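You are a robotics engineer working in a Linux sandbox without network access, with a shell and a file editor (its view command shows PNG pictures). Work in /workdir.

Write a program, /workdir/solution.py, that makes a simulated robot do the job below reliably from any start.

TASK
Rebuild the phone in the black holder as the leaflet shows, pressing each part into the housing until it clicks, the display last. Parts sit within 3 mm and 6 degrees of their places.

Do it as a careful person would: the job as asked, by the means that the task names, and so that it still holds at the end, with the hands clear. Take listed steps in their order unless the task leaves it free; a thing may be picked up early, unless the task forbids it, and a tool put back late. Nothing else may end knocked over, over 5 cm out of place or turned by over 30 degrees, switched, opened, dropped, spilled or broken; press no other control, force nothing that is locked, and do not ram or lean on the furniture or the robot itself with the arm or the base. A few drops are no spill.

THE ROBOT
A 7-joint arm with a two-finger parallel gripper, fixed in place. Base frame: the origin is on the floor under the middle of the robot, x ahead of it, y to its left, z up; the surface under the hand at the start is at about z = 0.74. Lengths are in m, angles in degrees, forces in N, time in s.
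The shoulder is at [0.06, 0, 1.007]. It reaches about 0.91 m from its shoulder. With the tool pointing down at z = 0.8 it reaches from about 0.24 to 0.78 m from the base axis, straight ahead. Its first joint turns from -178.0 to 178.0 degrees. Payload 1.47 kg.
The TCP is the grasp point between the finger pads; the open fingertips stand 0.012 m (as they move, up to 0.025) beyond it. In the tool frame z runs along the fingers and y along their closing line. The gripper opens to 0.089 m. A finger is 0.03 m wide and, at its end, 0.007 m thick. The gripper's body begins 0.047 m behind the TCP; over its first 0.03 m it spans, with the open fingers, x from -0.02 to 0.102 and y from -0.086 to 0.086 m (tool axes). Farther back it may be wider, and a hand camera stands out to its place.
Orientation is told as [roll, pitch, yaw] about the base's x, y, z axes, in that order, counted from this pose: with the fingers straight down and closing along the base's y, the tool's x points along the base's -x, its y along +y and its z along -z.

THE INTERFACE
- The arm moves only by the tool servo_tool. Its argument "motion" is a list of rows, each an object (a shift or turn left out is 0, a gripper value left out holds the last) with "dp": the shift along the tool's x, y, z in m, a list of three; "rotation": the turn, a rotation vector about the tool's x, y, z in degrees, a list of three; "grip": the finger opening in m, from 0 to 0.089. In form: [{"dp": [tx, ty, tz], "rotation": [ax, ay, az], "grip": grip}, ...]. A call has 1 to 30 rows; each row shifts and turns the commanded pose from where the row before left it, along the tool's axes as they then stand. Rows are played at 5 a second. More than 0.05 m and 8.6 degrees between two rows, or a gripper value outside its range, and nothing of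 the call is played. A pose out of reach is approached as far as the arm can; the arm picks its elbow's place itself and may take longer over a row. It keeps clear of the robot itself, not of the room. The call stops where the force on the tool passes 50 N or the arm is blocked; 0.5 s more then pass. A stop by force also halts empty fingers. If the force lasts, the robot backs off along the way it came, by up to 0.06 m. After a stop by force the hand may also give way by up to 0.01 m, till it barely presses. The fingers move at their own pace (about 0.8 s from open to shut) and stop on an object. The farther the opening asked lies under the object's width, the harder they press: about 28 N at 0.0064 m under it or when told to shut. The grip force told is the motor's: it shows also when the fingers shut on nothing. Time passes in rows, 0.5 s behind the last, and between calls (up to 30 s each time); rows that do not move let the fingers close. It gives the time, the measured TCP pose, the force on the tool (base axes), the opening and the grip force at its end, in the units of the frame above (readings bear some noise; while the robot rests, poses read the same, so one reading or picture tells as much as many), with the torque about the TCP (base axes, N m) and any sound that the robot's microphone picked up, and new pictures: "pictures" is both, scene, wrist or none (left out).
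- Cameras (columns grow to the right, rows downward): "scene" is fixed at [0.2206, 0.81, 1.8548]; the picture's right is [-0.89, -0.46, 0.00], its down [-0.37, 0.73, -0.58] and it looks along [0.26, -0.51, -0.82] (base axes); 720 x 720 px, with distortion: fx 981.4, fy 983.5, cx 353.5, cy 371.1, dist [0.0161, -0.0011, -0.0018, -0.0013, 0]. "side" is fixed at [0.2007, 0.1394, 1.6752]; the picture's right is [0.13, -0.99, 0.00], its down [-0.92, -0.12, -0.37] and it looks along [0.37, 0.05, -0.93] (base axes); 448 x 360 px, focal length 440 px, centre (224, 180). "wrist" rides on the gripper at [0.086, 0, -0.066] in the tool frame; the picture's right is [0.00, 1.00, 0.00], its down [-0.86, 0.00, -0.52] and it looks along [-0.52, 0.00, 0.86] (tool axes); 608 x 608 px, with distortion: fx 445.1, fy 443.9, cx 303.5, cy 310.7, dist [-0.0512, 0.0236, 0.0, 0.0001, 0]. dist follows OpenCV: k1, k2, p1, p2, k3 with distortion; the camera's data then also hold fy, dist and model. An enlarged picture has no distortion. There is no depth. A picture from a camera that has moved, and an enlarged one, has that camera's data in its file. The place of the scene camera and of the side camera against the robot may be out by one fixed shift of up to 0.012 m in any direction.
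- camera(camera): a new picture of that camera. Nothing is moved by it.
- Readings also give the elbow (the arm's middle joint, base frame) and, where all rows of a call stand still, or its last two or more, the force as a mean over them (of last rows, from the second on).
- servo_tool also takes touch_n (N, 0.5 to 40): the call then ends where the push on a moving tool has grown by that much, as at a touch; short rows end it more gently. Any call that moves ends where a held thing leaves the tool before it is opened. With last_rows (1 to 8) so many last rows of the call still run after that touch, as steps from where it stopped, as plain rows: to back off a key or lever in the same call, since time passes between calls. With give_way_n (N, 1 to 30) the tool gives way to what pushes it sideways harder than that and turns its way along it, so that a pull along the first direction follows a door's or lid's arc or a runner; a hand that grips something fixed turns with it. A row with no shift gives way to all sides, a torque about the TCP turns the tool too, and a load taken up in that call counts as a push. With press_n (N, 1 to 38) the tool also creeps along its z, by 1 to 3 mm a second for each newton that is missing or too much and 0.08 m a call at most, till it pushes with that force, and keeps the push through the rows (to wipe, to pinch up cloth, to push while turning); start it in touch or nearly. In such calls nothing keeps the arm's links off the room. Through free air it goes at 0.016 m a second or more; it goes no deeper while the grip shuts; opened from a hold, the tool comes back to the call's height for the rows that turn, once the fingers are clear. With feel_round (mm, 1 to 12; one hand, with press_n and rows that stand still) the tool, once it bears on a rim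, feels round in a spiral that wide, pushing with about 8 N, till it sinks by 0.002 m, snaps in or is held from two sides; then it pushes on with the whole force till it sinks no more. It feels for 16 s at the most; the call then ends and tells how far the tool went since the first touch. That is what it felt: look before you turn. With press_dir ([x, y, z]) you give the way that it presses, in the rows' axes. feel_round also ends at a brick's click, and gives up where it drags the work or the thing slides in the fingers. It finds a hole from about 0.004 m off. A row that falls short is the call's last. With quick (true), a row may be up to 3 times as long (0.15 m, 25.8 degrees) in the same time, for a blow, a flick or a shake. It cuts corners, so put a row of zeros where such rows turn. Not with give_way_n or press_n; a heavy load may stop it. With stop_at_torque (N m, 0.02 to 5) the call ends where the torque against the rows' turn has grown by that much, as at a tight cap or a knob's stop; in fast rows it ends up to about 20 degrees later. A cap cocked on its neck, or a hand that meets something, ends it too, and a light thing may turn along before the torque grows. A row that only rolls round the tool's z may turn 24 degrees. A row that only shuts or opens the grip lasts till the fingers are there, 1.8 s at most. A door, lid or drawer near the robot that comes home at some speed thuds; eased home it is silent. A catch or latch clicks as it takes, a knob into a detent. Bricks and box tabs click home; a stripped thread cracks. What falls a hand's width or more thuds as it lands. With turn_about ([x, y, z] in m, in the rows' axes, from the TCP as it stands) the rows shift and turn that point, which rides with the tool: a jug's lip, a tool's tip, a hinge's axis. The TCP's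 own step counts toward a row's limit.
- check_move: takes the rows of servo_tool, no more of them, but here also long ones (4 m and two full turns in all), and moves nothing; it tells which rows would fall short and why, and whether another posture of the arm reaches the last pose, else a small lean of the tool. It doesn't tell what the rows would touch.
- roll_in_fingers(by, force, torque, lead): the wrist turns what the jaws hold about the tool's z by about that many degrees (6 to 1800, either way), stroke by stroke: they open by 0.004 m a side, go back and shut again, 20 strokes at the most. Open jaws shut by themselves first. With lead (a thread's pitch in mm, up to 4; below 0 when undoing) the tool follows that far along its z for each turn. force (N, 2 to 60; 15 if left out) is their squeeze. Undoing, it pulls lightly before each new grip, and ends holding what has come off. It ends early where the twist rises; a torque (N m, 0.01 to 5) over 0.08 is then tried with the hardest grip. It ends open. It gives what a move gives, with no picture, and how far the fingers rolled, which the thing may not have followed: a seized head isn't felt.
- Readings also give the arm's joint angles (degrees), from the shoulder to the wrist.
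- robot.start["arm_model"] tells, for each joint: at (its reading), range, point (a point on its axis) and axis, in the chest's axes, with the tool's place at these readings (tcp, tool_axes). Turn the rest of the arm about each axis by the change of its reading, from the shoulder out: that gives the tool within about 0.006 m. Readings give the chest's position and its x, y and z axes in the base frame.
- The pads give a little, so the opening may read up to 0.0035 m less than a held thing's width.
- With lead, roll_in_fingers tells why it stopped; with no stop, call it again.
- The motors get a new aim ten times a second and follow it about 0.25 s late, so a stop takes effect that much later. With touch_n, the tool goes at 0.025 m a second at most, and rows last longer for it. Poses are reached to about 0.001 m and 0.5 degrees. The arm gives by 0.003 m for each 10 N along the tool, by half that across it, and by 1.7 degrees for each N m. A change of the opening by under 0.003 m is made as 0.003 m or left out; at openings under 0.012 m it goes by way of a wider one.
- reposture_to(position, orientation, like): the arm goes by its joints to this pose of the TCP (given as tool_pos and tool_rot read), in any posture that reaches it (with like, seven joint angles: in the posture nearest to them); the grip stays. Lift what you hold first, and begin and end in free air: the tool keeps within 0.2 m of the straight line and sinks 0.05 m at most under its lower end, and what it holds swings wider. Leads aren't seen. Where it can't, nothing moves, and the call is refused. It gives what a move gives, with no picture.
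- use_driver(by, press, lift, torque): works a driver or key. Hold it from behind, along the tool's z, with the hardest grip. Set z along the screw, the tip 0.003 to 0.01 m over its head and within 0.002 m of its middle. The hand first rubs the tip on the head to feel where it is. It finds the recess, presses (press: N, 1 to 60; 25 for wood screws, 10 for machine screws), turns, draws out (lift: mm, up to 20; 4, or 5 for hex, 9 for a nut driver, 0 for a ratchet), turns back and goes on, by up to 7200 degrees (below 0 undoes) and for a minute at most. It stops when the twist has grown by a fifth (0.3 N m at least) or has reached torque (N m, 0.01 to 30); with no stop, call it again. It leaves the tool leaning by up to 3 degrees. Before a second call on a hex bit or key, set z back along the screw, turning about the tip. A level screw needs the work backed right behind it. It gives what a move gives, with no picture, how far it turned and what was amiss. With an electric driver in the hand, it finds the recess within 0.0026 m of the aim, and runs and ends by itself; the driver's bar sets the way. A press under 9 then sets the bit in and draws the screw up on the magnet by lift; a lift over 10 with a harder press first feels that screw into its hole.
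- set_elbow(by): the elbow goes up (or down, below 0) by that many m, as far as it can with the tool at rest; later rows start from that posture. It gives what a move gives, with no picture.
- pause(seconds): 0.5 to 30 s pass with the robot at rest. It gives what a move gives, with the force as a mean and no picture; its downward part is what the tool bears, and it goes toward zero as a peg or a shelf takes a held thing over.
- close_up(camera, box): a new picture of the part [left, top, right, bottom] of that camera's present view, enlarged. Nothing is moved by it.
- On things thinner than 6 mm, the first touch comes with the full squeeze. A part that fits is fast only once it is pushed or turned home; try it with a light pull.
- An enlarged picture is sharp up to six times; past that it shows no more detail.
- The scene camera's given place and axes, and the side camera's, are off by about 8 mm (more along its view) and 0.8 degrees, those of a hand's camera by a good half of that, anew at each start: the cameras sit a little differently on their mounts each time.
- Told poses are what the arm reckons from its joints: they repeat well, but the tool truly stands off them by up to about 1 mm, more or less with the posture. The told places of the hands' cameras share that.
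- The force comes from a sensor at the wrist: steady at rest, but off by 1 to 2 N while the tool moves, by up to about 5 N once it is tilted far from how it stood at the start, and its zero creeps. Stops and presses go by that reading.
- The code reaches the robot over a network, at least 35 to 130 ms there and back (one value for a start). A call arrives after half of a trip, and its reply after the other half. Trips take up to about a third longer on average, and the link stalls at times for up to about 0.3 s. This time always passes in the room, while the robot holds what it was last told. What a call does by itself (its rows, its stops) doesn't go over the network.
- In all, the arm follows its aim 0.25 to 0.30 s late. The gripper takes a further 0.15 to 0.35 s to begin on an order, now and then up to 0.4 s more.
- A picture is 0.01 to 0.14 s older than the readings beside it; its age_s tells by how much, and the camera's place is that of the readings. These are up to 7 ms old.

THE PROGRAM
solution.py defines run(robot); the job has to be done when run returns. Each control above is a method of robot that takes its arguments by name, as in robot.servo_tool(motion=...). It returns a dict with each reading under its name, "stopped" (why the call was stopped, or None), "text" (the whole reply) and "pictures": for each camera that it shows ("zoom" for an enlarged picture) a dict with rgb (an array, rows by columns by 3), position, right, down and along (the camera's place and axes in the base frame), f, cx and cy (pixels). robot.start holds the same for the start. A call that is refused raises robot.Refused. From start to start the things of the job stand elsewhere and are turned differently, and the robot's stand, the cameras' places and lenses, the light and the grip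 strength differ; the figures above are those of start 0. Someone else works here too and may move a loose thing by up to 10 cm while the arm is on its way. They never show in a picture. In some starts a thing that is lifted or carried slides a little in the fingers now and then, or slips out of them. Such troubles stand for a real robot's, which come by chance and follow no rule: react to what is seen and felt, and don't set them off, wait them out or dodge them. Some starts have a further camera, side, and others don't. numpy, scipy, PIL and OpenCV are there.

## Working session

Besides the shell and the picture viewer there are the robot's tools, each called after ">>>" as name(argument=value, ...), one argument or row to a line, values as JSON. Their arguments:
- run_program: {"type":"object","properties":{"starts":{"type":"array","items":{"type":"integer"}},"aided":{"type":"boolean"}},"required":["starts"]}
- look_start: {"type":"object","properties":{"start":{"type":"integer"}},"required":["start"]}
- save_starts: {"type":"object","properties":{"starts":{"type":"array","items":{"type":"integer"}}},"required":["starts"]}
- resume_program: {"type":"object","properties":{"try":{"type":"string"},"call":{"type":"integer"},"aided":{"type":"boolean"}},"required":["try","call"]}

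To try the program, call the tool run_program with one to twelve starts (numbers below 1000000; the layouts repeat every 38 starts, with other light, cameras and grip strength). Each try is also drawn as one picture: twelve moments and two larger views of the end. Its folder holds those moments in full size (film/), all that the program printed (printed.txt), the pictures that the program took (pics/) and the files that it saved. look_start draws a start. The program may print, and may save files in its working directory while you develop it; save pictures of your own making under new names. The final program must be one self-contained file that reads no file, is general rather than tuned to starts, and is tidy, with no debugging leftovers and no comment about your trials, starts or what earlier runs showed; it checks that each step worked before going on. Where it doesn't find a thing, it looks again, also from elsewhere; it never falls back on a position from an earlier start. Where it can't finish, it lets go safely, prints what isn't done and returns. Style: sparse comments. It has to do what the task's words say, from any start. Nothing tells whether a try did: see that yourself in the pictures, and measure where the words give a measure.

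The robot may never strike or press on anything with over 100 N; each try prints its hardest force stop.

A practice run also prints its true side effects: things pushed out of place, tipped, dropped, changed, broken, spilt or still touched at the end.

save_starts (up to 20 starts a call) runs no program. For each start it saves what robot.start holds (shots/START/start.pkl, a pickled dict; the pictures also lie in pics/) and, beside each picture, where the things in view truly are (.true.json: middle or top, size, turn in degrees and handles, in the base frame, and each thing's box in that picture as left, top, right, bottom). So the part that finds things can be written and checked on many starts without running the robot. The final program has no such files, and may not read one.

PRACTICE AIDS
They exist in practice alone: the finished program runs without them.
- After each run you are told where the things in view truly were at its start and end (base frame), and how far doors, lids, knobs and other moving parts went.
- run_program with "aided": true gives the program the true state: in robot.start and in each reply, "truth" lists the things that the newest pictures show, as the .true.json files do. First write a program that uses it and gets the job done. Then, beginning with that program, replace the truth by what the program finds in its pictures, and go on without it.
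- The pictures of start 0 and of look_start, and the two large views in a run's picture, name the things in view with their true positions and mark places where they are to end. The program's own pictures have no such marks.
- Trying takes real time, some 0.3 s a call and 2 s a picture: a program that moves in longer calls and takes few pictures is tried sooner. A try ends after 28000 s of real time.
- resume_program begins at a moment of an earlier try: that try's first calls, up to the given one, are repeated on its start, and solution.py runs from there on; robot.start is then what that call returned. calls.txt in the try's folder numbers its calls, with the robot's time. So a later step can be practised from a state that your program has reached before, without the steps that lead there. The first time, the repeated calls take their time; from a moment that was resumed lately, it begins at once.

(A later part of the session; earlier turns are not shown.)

>>> run_program(
  starts=[39,42,43,44,47,48,49,50,54,55,57,59],
  aided=false,
)

```text
start 39: the program ran to its end; ended at 876 s after 658 calls; force stops 0; side effects: none; picture: runs/046_start39/film.png
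truly, at the start (base frame, m): phone housing middle [0.463, -0.533, 0.755], turned -156.0 degrees; main board middle [0.609, -0.479, 0.754], turned -156.0 degrees; flat battery middle [0.582, -0.526, 0.752], turned 55.0 degrees; main camera middle [0.037, -0.645, 0.754], turned -167.0 degrees; earpiece middle [0.028, -0.576, 0.754], turned -177.0 degrees; selfie camera middle [-0.017, -0.652, 0.754], turned -178.0 degrees; loudspeaker middle [0.097, -0.481, 0.754], turned -168.0 degrees; charging module middle [0.028, -0.49, 0.754], turned -179.0 degrees; vibration motor middle [-0.026, -0.583, 0.754], turned -173.0 degrees; shield can middle [0.407, -0.421, 0.753], turned -154.0 degrees; display link middle [0.458, -0.4, 0.753], turned -163.0 degrees; link cover middle [0.509, -0.38, 0.752], turned -155.0 degrees; motor bracket middle [0.565, -0.357, 0.752], turned -162.0 degrees; display panel middle [0.115, -0.605, 0.752], turned -175.0 degrees; small parts board middle [0.048, -0.568, 0.746], turned -173.0 degrees; red cased phone middle [-0.325, -0.576, 0.797], turned -180.0 degrees
truly, at the end (base frame, m): phone housing middle [0.29, -0.56, 0.757], turned 180.0 degrees; main board middle [0.272, -0.562, 0.758], turned 180.0 degrees; flat battery middle [0.301, -0.562, 0.758], turned 180.0 degrees; main camera middle [0.27, -0.613, 0.758], turned -180.0 degrees; earpiece middle [0.291, -0.615, 0.758], turned -179.0 degrees; loudspeaker middle [0.273, -0.508, 0.758], turned 179.0 degrees; charging module middle [0.294, -0.508, 0.758], turned 180.0 degrees; shield can middle [0.272, -0.554, 0.76], turned 180.0 degrees; link cover middle [0.272, -0.59, 0.761], turned 180.0 degrees; motor bracket middle [0.301, -0.508, 0.76], turned -180.0 degrees; display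 panel middle [0.29, -0.56, 0.762], turned -180.0 degrees; phone leaflet middle [0.218, -0.826, 0.873], turned -179.0 degrees; small parts board middle [0.048, -0.568, 0.746], turned -173.0 degrees; large parts board middle [0.516, -0.463, 0.746], turned -158.0 degrees
Trying again: the earpiece slipped out.
The phone is rebuilt.

start 42: the program ran to its end; ended at 844 s after 625 calls; force stops 0; side effects: none; picture: runs/046_start42/film.png
truly, at the start (base frame, m): phone housing middle [0.647, 0.33, 0.755], turned -72.0 degrees; main board middle [0.609, 0.481, 0.754], turned -72.0 degrees; flat battery middle [0.731, 0.545, 0.742], turned -159.0 degrees; main camera middle [0.549, -0.039, 0.754], turned -116.0 degrees; earpiece middle [0.49, -0.002, 0.754], turned -126.0 degrees; selfie camera middle [0.52, -0.086, 0.754], turned -127.0 degrees; loudspeaker middle [0.46, 0.111, 0.754], turned -117.0 degrees; charging module middle [0.423, 0.052, 0.754], turned -128.0 degrees; vibration motor middle [0.46, -0.048, 0.754], turned -122.0 degrees; shield can middle [0.53, 0.286, 0.753], turned -70.0 degrees; display link middle [0.515, 0.339, 0.753], turned -79.0 degrees; link cover middle [0.499, 0.391, 0.752], turned -71.0 degrees; motor bracket middle [0.483, 0.449, 0.752], turned -78.0 degrees; display panel middle [0.567, 0.046, 0.752], turned -124.0 degrees
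truly, at the end (base frame, m): phone housing middle [0.61, 0.19, 0.757], turned -90.0 degrees; main board middle [0.612, 0.172, 0.758], turned -90.0 degrees; flat battery middle [0.612, 0.201, 0.758], turned -90.0 degrees; main camera middle [0.663, 0.17, 0.758], turned -90.0 degrees; earpiece middle [0.665, 0.191, 0.758], turned -90.0 degrees; loudspeaker middle [0.558, 0.173, 0.758], turned -90.0 degrees; charging module middle [0.558, 0.194, 0.758], turned -90.0 degrees; shield can middle [0.604, 0.172, 0.76], turned -90.0 degrees; link cover middle [0.64, 0.172, 0.761], turned -90.0 degrees; motor bracket middle [0.558, 0.201, 0.76], turned -90.0 degrees; display panel middle [0.61, 0.19, 0.762], turned -90.0 degrees; large parts board middle [0.583, 0.39, 0.746], turned -74.0 degrees; small parts board middle [0.496, 0.018, 0.746], turned -122.0 degrees; phone leaflet middle [0.875, 0.183, 0.873], turned -92.0 degrees
The phone is rebuilt.

start 43: the program ran to its end; ended at 828 s after 620 calls; force stops 0; side effects: none; picture: runs/046_start43/film.png
truly, at the start (base frame, m): phone housing middle [0.288, -0.617, 0.755], turned -179.0 degrees; main board middle [0.443, -0.626, 0.754], turned -179.0 degrees; flat battery middle [0.253, -0.297, 0.742], turned 77.0 degrees; main camera middle [-0.011, -0.645, 0.754], turned -159.0 degrees; earpiece middle [-0.029, -0.577, 0.754], turned -169.0 degrees; selfie camera middle [-0.064, -0.659, 0.754], turned -170.0 degrees; loudspeaker middle [0.026, -0.474, 0.754], turned -160.0 degrees; charging module middle [-0.042, -0.492, 0.754], turned -171.0 degrees; vibration motor middle [-0.082, -0.591, 0.754], turned -165.0 degrees; shield can middle [0.282, -0.492, 0.753], turned -177.0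 degrees; display link middle [0.337, -0.493, 0.753], turned 174.0 degrees; link cover middle [0.391, -0.495, 0.752], turned -179.0 degrees; motor bracket middle [0.451, -0.496, 0.752], turned 175.0 degrees; display panel middle [0.061, -0.594, 0.752], turned -167.0 degrees; large parts board middle [0.365, -0.574, 0.746], turned 179.0 degrees
truly, at the end (base frame, m): phone housing middle [0.19, -0.56, 0.757], turned 180.0 degrees; main board middle [0.173, -0.562, 0.758], turned 180.0 degrees; flat battery middle [0.202, -0.562, 0.758], turned 180.0 degrees; main camera middle [0.171, -0.613, 0.758], turned 180.0 degrees; earpiece middle [0.191, -0.615, 0.758], turned -179.0 degrees; loudspeaker middle [0.173, -0.508, 0.758], turned 179.0 degrees; charging module middle [0.194, -0.508, 0.758], turned 180.0 degrees; shield can middle [0.173, -0.554, 0.76], turned 180.0 degrees; display link middle [0.172, -0.59, 0.759], turned 180.0 degrees; link cover middle [0.172, -0.59, 0.761], turned 180.0 degrees; motor bracket middle [0.201, -0.508, 0.76], turned -179.0 degrees; display panel middle [0.19, -0.56, 0.762], turned -180.0 degrees; large parts board middle [0.365, -0.574, 0.746], turned 179.0 degrees; small parts board middle [-0.011, -0.567, 0.746], turned -165.0 degrees; phone leaflet middle [0.19, -0.829, 0.873], turned -180.0 degrees
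Trying again: the charging module slipped out.
The phone is rebuilt.

start 44: the program ran to its end; ended at 882 s after 671 calls; force stops 0; side effects: none; picture: runs/046_start44/film.png
truly, at the start (base frame, m): phone housing middle [0.622, 0.38, 0.755], turned -71.0 degrees; main board middle [0.581, 0.53, 0.754], turned -71.0 degrees; flat battery middle [0.433, 0.53, 0.75], turned -133.0 degrees; main camera middle [0.655, -0.04, 0.754], turned -93.0 degrees; earpiece middle [0.586, -0.029, 0.754], turned -103.0 degrees; selfie camera middle [0.646, -0.095, 0.754], turned -104.0 degrees; loudspeaker middle [0.515, 0.063, 0.754], turned -94.0 degrees; charging module middle [0.503, -0.006, 0.754], turned -105.0 degrees; vibration motor middle [0.577, -0.083, 0.754], turned -99.0 degrees; shield can middle [0.505, 0.334, 0.753], turned -69.0 degrees; display link middle [0.489, 0.386, 0.753], turned -78.0 degrees; link cover middle [0.473, 0.439, 0.752], turned -70.0 degrees; motor bracket middle [0.456, 0.496, 0.752], turned -75.0 degrees; display panel middle [0.638, 0.045, 0.752], turned -101.0 degrees; small parts board middle [0.584, -0.009, 0.746], turned -99.0 degrees
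truly, at the end (base frame, m): phone housing middle [0.61, 0.19, 0.757], turned -90.0 degrees; main board middle [0.612, 0.173, 0.758], turned -90.0 degrees; flat battery middle [0.612, 0.202, 0.758], turned -90.0 degrees; main camera middle [0.663, 0.171, 0.758], turned -90.0 degrees; earpiece middle [0.665, 0.191, 0.758], turned -92.0 degrees; loudspeaker middle [0.558, 0.173, 0.758], turned -90.0 degrees; charging module middle [0.558, 0.194, 0.758], turned -90.0 degrees; shield can middle [0.604, 0.173, 0.76], turned -90.0 degrees; link cover middle [0.64, 0.173, 0.761], turned -90.0 degrees; motor bracket middle [0.558, 0.201, 0.76], turned -89.0 degrees; display panel middle [0.61, 0.19, 0.762], turned -90.0 degrees; small parts board middle [0.584, -0.009, 0.746], turned -99.0 degrees; phone leaflet middle [0.856, 0.248, 0.873], turned -87.0 degrees; large parts board middle [0.557, 0.439, 0.746], turned -73.0 degrees
Trying again: the display slipped out.
The phone is rebuilt.

start 47: the program ran to its end; ended at 866 s after 627 calls; force stops 0; side effects: none; picture: runs/046_start47/film.png
truly, at the start (base frame, m): phone housing middle [0.711, 0.354, 0.755], turned -79.0 degrees; main board middle [0.692, 0.507, 0.754], turned -79.0 degrees; flat battery middle [0.548, 0.417, 0.751], turned -98.0 degrees; main camera middle [0.706, -0.042, 0.754], turned -89.0 degrees; earpiece middle [0.636, -0.036, 0.754], turned -99.0 degrees; selfie camera middle [0.701, -0.097, 0.754], turned -100.0 degrees; loudspeaker middle [0.558, 0.051, 0.754], turned -90.0 degrees; charging module middle [0.552, -0.019, 0.754], turned -101.0 degrees; vibration motor middle [0.632, -0.091, 0.754], turned -95.0 degrees; shield can middle [0.589, 0.324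, 0.753], turned -77.0 degrees; display link middle [0.581, 0.379, 0.753], turned -86.0 degrees; link cover middle [0.573, 0.433, 0.753], turned -80.0 degrees; motor bracket middle [0.563, 0.492, 0.752], turned -85.0 degrees; display panel middle [0.683, 0.042, 0.752], turned -97.0 degrees; large parts board middle [0.655, 0.421, 0.746], turned -81.0 degrees; small parts board middle [0.633, -0.016, 0.746], turned -95.0 degrees
truly, at the end (base frame, m): phone housing middle [0.66, 0.19, 0.757], turned -90.0 degrees; main board middle [0.662, 0.173, 0.758], turned -90.0 degrees; flat battery middle [0.662, 0.202, 0.758], turned -90.0 degrees; main camera middle [0.713, 0.171, 0.758], turned -90.0 degrees; earpiece middle [0.715, 0.191, 0.758], turned -91.0 degrees; loudspeaker middle [0.608, 0.173, 0.758], turned -90.0 degrees; charging module middle [0.608, 0.194, 0.758], turned -90.0 degrees; shield can middle [0.654, 0.173, 0.76], turned -90.0 degrees; link cover middle [0.69, 0.172, 0.761], turned -91.0 degrees; motor bracket middle [0.608, 0.201, 0.76], turned -90.0 degrees; display panel middle [0.66, 0.19, 0.762], turned -90.0 degrees; small parts board middle [0.633, -0.016, 0.746], turned -95.0 degrees; phone leaflet middle [0.919, 0.136, 0.873], turned -91.0 degrees; large parts board middle [0.655, 0.421, 0.746], turned -81.0 degrees
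The phone is rebuilt.

start 48: the program ran to its end; ended at 854 s after 625 calls; force stops 0; side effects: none; picture: runs/046_start48/film.png
truly, at the start (base frame, m): phone housing middle [0.713, 0.057, 0.755], turned -90.0 degrees; main board middle [0.723, 0.211, 0.754], turned -90.0 degrees; flat battery middle [0.609, 0.293, 0.744], turned 7.0 degrees; main camera middle [0.637, -0.302, 0.754], turned -93.0 degrees; earpiece middle [0.568, -0.291, 0.754], turned -103.0 degrees; selfie camera middle [0.628, -0.356, 0.754], turned -104.0 degrees; loudspeaker middle [0.497, -0.198, 0.754], turned -94.0 degrees; charging module middle [0.486, -0.267, 0.754], turned -105.0 degrees; vibration motor middle [0.559, -0.345, 0.754], turned -99.0 degrees; shield can middle [0.587, 0.05, 0.753], turned -88.0 degrees; display link middle [0.589, 0.105, 0.753], turned -97.0 degrees; link cover middle [0.591, 0.16, 0.752], turned -89.0 degrees; motor bracket middle [0.593, 0.22, 0.752], turned -96.0 degrees; display panel middle [0.621, -0.216, 0.752], turned -101.0 degrees; large parts board middle [0.67, 0.133, 0.746], turned -92.0 degrees; phone clip middle [0.566, 0.388, 0.788], turned -90.0 degrees
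truly, at the end (base frame, m): phone housing middle [0.66, -0.06, 0.757], turned -90.0 degrees; main board middle [0.663, -0.077, 0.758], turned -90.0 degrees; flat battery middle [0.663, -0.048, 0.758], turned -90.0 degrees; main camera middle [0.714, -0.079, 0.758], turned -92.0 degrees; earpiece middle [0.715, -0.059, 0.758], turned -90.0 degrees; loudspeaker middle [0.609, -0.077, 0.758], turned -90.0 degrees; charging module middle [0.609, -0.056, 0.758], turned -91.0 degrees; shield can middle [0.655, -0.078, 0.76], turned -91.0 degrees; display link middle [0.691, -0.077, 0.759], turned -90.0 degrees; link cover middle [0.691, -0.077, 0.761], turned -90.0 degrees; motor bracket middle [0.609, -0.049, 0.76], turned -90.0 degrees; display panel middle [0.66, -0.06, 0.762], turned -90.0 degrees; large parts board middle [0.67, 0.133, 0.746], turned -92.0 degrees; phone leaflet middle [0.921, -0.009, 0.873], turned -90.0 degrees; small parts board middle [0.566, -0.27, 0.746], turned -99.0 degrees
The phone is rebuilt.

start 49: the program ran to its end; ended at 837 s after 625 calls; force stops 0; side effects: none; picture: runs/046_start49/film.png
truly, at the start (base frame, m): phone housing middle [0.384, -0.525, 0.755], turned -167.0 degrees; main board middle [0.537, -0.501, 0.754], turned -167.0 degrees; flat battery middle [0.607, -0.474, 0.745], turned 123.0 degrees; main camera middle [-0.012, -0.524, 0.754], turned 158.0 degrees; earpiece middle [0.021, -0.462, 0.754], turned 148.0 degrees; selfie camera middle [-0.061, -0.498, 0.754], turned 147.0 degrees; loudspeaker middle [0.131, -0.424, 0.754], turned 157.0 degrees; charging module middle [0.069, -0.392, 0.754], turned 146.0 degrees; vibration motor middle [-0.028, -0.436, 0.754], turned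 152.0 degrees; shield can middle [0.351, -0.404, 0.753], turned -165.0 degrees; display link middle [0.405, -0.394, 0.753], turned -174.0 degrees; link cover middle [0.459, -0.384, 0.752], turned -166.0 degrees; motor bracket middle [0.518, -0.372, 0.752], turned -173.0 degrees; display panel middle [0.075, -0.536, 0.752], turned 150.0 degrees; large parts board middle [0.449, -0.467, 0.746], turned -169.0 degrees
truly, at the end (base frame, m): phone housing middle [0.24, -0.56, 0.757], turned -180.0 degrees; main board middle [0.222, -0.562, 0.758], turned 180.0 degrees; flat battery middle [0.251, -0.562, 0.758], turned 180.0 degrees; main camera middle [0.221, -0.613, 0.758], turned -180.0 degrees; loudspeaker middle [0.223, -0.508, 0.758], turned -180.0 degrees; charging module middle [0.244, -0.508, 0.758], turned -180.0 degrees; shield can middle [0.222, -0.554, 0.76], turned 179.0 degrees; link cover middle [0.222, -0.59, 0.761], turned 180.0 degrees; motor bracket middle [0.251, -0.508, 0.76], turned -180.0 degrees; display panel middle [0.24, -0.56, 0.762], turned 180.0 degrees; phone leaflet middle [0.33, -0.77, 0.873], turned 172.0 degrees; small parts board middle [0.041, -0.467, 0.746], turned 152.0 degrees; large parts board middle [0.449, -0.467, 0.746], turned -169.0 degrees
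The phone is rebuilt.

start 50: the program ran to its end; ended at 849 s after 629 calls; force stops 0; side effects: none; picture: runs/046_start50/film.png
truly, at the start (base frame, m): phone housing middle [0.639, 0.13, 0.755], turned -112.0 degrees; main board middle [0.708, 0.269, 0.754], turned -112.0 degrees; flat battery middle [0.627, 0.303, 0.751], turned 41.0 degrees; main camera middle [0.712, -0.229, 0.754], turned -98.0 degrees; earpiece middle [0.644, -0.212, 0.754], turned -108.0 degrees; selfie camera middle [0.698, -0.282, 0.754], turned -109.0 degrees; loudspeaker middle [0.581, -0.113, 0.754], turned -99.0 degrees; charging module middle [0.564, -0.181, 0.754], turned -110.0 degrees; vibration motor middle [0.63, -0.265, 0.754], turned -104.0 degrees; shield can middle [0.521, 0.173, 0.753], turned -110.0 degrees; display link middle [0.544, 0.223, 0.753], turned -119.0 degrees; link cover middle [0.567, 0.273, 0.752], turned -111.0 degrees; motor bracket middle [0.591, 0.327, 0.753], turned -118.0 degrees; display panel middle [0.703, -0.142, 0.752], turned -106.0 degrees; large parts board middle [0.629, 0.217, 0.746], turned -114.0 degrees; phone clip middle [0.616, 0.438, 0.788], turned -90.0 degrees
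truly, at the end (base frame, m): phone housing middle [0.71, -0.01, 0.757], turned -90.0 degrees; main board middle [0.712, -0.027, 0.758], turned -90.0 degrees; flat battery middle [0.712, 0.002, 0.758], turned -90.0 degrees; main camera middle [0.763, -0.029, 0.758], turned -91.0 degrees; earpiece middle [0.765, -0.009, 0.758], turned -90.0 degrees; loudspeaker middle [0.658, -0.027, 0.758], turned -92.0 degrees; charging module middle [0.658, -0.006, 0.758], turned -90.0 degrees; shield can middle [0.704, -0.027, 0.76], turned -90.0 degrees; link cover middle [0.74, -0.027, 0.761], turned -91.0 degrees; motor bracket middle [0.658, 0.001, 0.76], turned -90.0 degrees; display panel middle [0.71, -0.01, 0.762], turned -90.0 degrees; small parts board middle [0.644, -0.191, 0.746], turned -104.0 degrees; phone leaflet middle [0.96, -0.107, 0.873], turned -87.0 degrees; large parts board middle [0.629, 0.217, 0.746], turned -114.0 degrees
The phone is rebuilt.

start 54: the program ran to its end; ended at 862 s after 645 calls; force stops 0; side effects: none; picture: runs/046_start54/film.png
truly, at the start (base frame, m): phone housing middle [0.6, 0.392, 0.755], turned -111.0 degrees; main board middle [0.665, 0.533, 0.754], turned -111.0 degrees; flat battery middle [0.418, 0.298, 0.742], turned -82.0 degrees; main camera middle [0.692, -0.004, 0.754], turned -85.0 degrees; earpiece middle [0.622, -0.003, 0.754], turned -95.0 degrees; selfie camera middle [0.691, -0.059, 0.754], turned -96.0 degrees; loudspeaker middle [0.538, 0.078, 0.754], turned -86.0 degrees; charging module middle [0.537, 0.008, 0.754], turned -97.0 degrees; vibration motor middle [0.621, -0.058, 0.754], turned -91.0 degrees; shield can middle [0.481, 0.432, 0.753], turned -109.0 degrees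; display link middle [0.503, 0.483, 0.753], turned -118.0 degrees; link cover middle [0.524, 0.533, 0.752], turned -110.0 degrees; motor bracket middle [0.548, 0.589, 0.752], turned -117.0 degrees; display panel middle [0.663, 0.078, 0.752], turned -93.0 degrees; phone clip middle [0.516, 0.688, 0.788], turned -90.0 degrees
truly, at the end (base frame, m): phone housing middle [0.61, 0.24, 0.757], turned -90.0 degrees; main board middle [0.612, 0.222, 0.758], turned -90.0 degrees; flat battery middle [0.612, 0.251, 0.758], turned -90.0 degrees; main camera middle [0.663, 0.22, 0.758], turned -89.0 degrees; earpiece middle [0.665, 0.241, 0.758], turned -90.0 degrees; loudspeaker middle [0.558, 0.223, 0.758], turned -91.0 degrees; charging module middle [0.558, 0.244, 0.758], turned -90.0 degrees; shield can middle [0.604, 0.222, 0.76], turned -91.0 degrees; link cover middle [0.64, 0.222, 0.761], turned -91.0 degrees; motor bracket middle [0.558, 0.251, 0.76], turned -90.0 degrees; display panel middle [0.61, 0.24, 0.762], turned -90.0 degrees; small parts board middle [0.617, 0.017, 0.746], turned -91.0 degrees; phone leaflet middle [0.885, 0.203, 0.873], turned -90.0 degrees; large parts board middle [0.588, 0.479, 0.746], turned -113.0 degrees
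The phone is rebuilt.

start 55: the program ran to its end; ended at 880 s after 637 calls; force stops 0; side effects: none; picture: runs/046_start55/film.png
truly, at the start (base frame, m): phone housing middle [0.631, 0.267, 0.755], turned -100.0 degrees; main board middle [0.667, 0.418, 0.754], turned -100.0 degrees; flat battery middle [0.505, 0.265, 0.752], turned 80.0 degrees; main camera middle [0.597, -0.124, 0.754], turned -112.0 degrees; earpiece middle [0.535, -0.092, 0.754], turned -122.0 degrees; selfie camera middle [0.571, -0.173, 0.754], turned -123.0 degrees; loudspeaker middle [0.496, 0.018, 0.754], turned -113.0 degrees; charging module middle [0.464, -0.044, 0.754], turned -124.0 degrees; vibration motor middle [0.509, -0.141, 0.754], turned -118.0 degrees; shield can middle [0.507, 0.282, 0.755], turned -97.0 degrees; display link middle [0.518, 0.336, 0.753], turned -107.0 degrees; link cover middle [0.529, 0.39, 0.752], turned -99.0 degrees; motor bracket middle [0.541, 0.449, 0.752], turned -106.0 degrees; display panel middle [0.608, -0.038, 0.752], turned -120.0 degrees; small parts board middle [0.539, -0.072, 0.746], turned -118.0 degrees; large parts board middle [0.602, 0.35, 0.746], turned -102.0 degrees
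truly, at the end (base frame, m): phone housing middle [0.66, 0.14, 0.757], turned -90.0 degrees; main board middle [0.662, 0.122, 0.758], turned -90.0 degrees; flat battery middle [0.662, 0.151, 0.758], turned -90.0 degrees; main camera middle [0.713, 0.12, 0.758], turned -90.0 degrees; earpiece middle [0.715, 0.141, 0.758], turned -90.0 degrees; loudspeaker middle [0.608, 0.123, 0.758], turned -89.0 degrees; charging module middle [0.608, 0.144, 0.758], turned -90.0 degrees; shield can middle [0.654, 0.122, 0.76], turned -90.0 degrees; link cover middle [0.69, 0.122, 0.761], turned -89.0 degrees; motor bracket middle [0.608, 0.151, 0.76], turned -88.0 degrees; display panel middle [0.66, 0.14, 0.762], turned -90.0 degrees; phone leaflet middle [0.876, 0.055, 0.873], turned -86.0 degrees; large parts board middle [0.602, 0.35, 0.746], turned -102.0 degrees; small parts board middle [0.54, -0.072, 0.746], turned -118.0 degrees
The phone is rebuilt.

start 57: the program ran to its end; ended at 788 s after 613 calls; force stops 0; side effects: none; picture: runs/046_start57/film.png
truly, at the start (base frame, m): phone housing middle [0.684, 0.01, 0.755], turned -87.0 degrees; main board middle [0.686, 0.165, 0.754], turned -87.0 degrees; flat battery middle [0.433, -0.02, 0.742], turned -21.0 degrees; main camera middle [0.634, -0.323, 0.754], turned -80.0 degrees; earpiece middle [0.564, -0.328, 0.754], turned -90.0 degrees; selfie camera middle [0.638, -0.378, 0.754], turned -91.0 degrees; loudspeaker middle [0.474, -0.255, 0.754], turned -81.0 degrees; charging module middle [0.479, -0.324, 0.754], turned -92.0 degrees; vibration motor middle [0.568, -0.383, 0.754], turned -86.0 degrees; shield can middle [0.559, -0.003, 0.753], turned -85.0 degrees; display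 link middle [0.558, 0.052, 0.753], turned -94.0 degrees; link cover middle [0.557, 0.107, 0.752], turned -86.0 degrees; motor bracket middle [0.555, 0.167, 0.752], turned -93.0 degrees; display panel middle [0.598, -0.244, 0.752], turned -88.0 degrees; phone clip middle [0.516, 0.338, 0.788], turned -90.0 degrees; red button middle [0.52, 0.386, 0.749], turned -90.0 degrees
truly, at the end (base frame, m): phone housing middle [0.61, -0.11, 0.757], turned -90.0 degrees; main board middle [0.612, -0.127, 0.758], turned -90.0 degrees; flat battery middle [0.612, -0.098, 0.758], turned -90.0 degrees; main camera middle [0.664, -0.129, 0.758], turned -90.0 degrees; earpiece middle [0.665, -0.109, 0.758], turned -91.0 degrees; loudspeaker middle [0.558, -0.127, 0.758], turned -90.0 degrees; charging module middle [0.558, -0.106, 0.758], turned -88.0 degrees; shield can middle [0.605, -0.127, 0.76], turned -90.0 degrees; link cover middle [0.641, -0.127, 0.761], turned -91.0 degrees; motor bracket middle [0.558, -0.099, 0.76], turned -90.0 degrees; display panel middle [0.61, -0.11, 0.762], turned -90.0 degrees; large parts board middle [0.637, 0.084, 0.746], turned -89.0 degrees; small parts board middle [0.558, -0.309, 0.746], turned -86.0 degrees; phone leaflet middle [0.879, -0.11, 0.873], turned -90.0 degrees
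The phone is rebuilt.

start 59: the program ran to its end; ended at 858 s after 647 calls; force stops 0; side effects: none; picture: runs/046_start59/film.png
truly, at the start (base frame, m): phone housing middle [0.41, -0.534, 0.755], turned 172.0 degrees; main board middle [0.561, -0.566, 0.754], turned 172.0 degrees; flat battery middle [0.558, -0.472, 0.746], turned -176.0 degrees; main camera middle [0.055, -0.596, 0.754], turned -174.0 degrees; earpiece middle [0.055, -0.526, 0.754], turned 176.0 degrees; selfie camera middle [0.0, -0.596, 0.754], turned 175.0 degrees; loudspeaker middle [0.135, -0.441, 0.754], turned -175.0 degrees; charging module middle [0.065, -0.441, 0.754], turned 174.0 degrees; vibration motor middle [0.0, -0.526, 0.754], turned -180.0 degrees; shield can middle [0.422, -0.409, 0.753], turned 174.0 degrees; display link middle [0.476, -0.419, 0.753], turned 165.0 degrees; link cover middle [0.53, -0.428, 0.752], turned 173.0 degrees; motor bracket middle [0.589, -0.439, 0.752], turned 166.0 degrees; display panel middle [0.137, -0.566, 0.752], turned 178.0 degrees
truly, at the end (base frame, m): phone housing middle [0.29, -0.56, 0.757], turned 180.0 degrees; main board middle [0.272, -0.562, 0.758], turned 180.0 degrees; flat battery middle [0.301, -0.562, 0.758], turned 180.0 degrees; main camera middle [0.27, -0.613, 0.758], turned 179.0 degrees; earpiece middle [0.291, -0.615, 0.758], turned 179.0 degrees; loudspeaker middle [0.273, -0.508, 0.758], turned 180.0 degrees; charging module middle [0.294, -0.508, 0.758], turned -179.0 degrees; shield can middle [0.272, -0.554, 0.76], turned 180.0 degrees; display link middle [0.272, -0.59, 0.759], turned 179.0 degrees; link cover middle [0.272, -0.59, 0.761], turned 179.0 degrees;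 motor bracket middle [0.301, -0.508, 0.76], turned -180.0 degrees; display panel middle [0.29, -0.56, 0.762], turned -180.0 degrees; phone leaflet middle [0.334, -0.774, 0.873], turned 178.0 degrees; large parts board middle [0.491, -0.503, 0.746], turned 170.0 degrees; small parts board middle [0.075, -0.521, 0.746], turned -180.0 degrees
The phone is rebuilt.
```

```bash
cd /workdir && python - <<'E'
import glob,cv2,numpy as np
ims=[]
for f in sorted(glob.glob('runs/046*/film.png')):
    im=cv2.resize(cv2.imread(f)[600:1000,760:1160],(260,260),interpolation=cv2.INTER_AREA); cv2.putText(im,f[9:16],(4,250),0,.6,(0,0,255),2); ims.append(im)
cv2.imwrite('m.png',np.vstack([np.hstack(ims[:6]),np.hstack(ims[6:])]))
E
```

```text
(no output)
```

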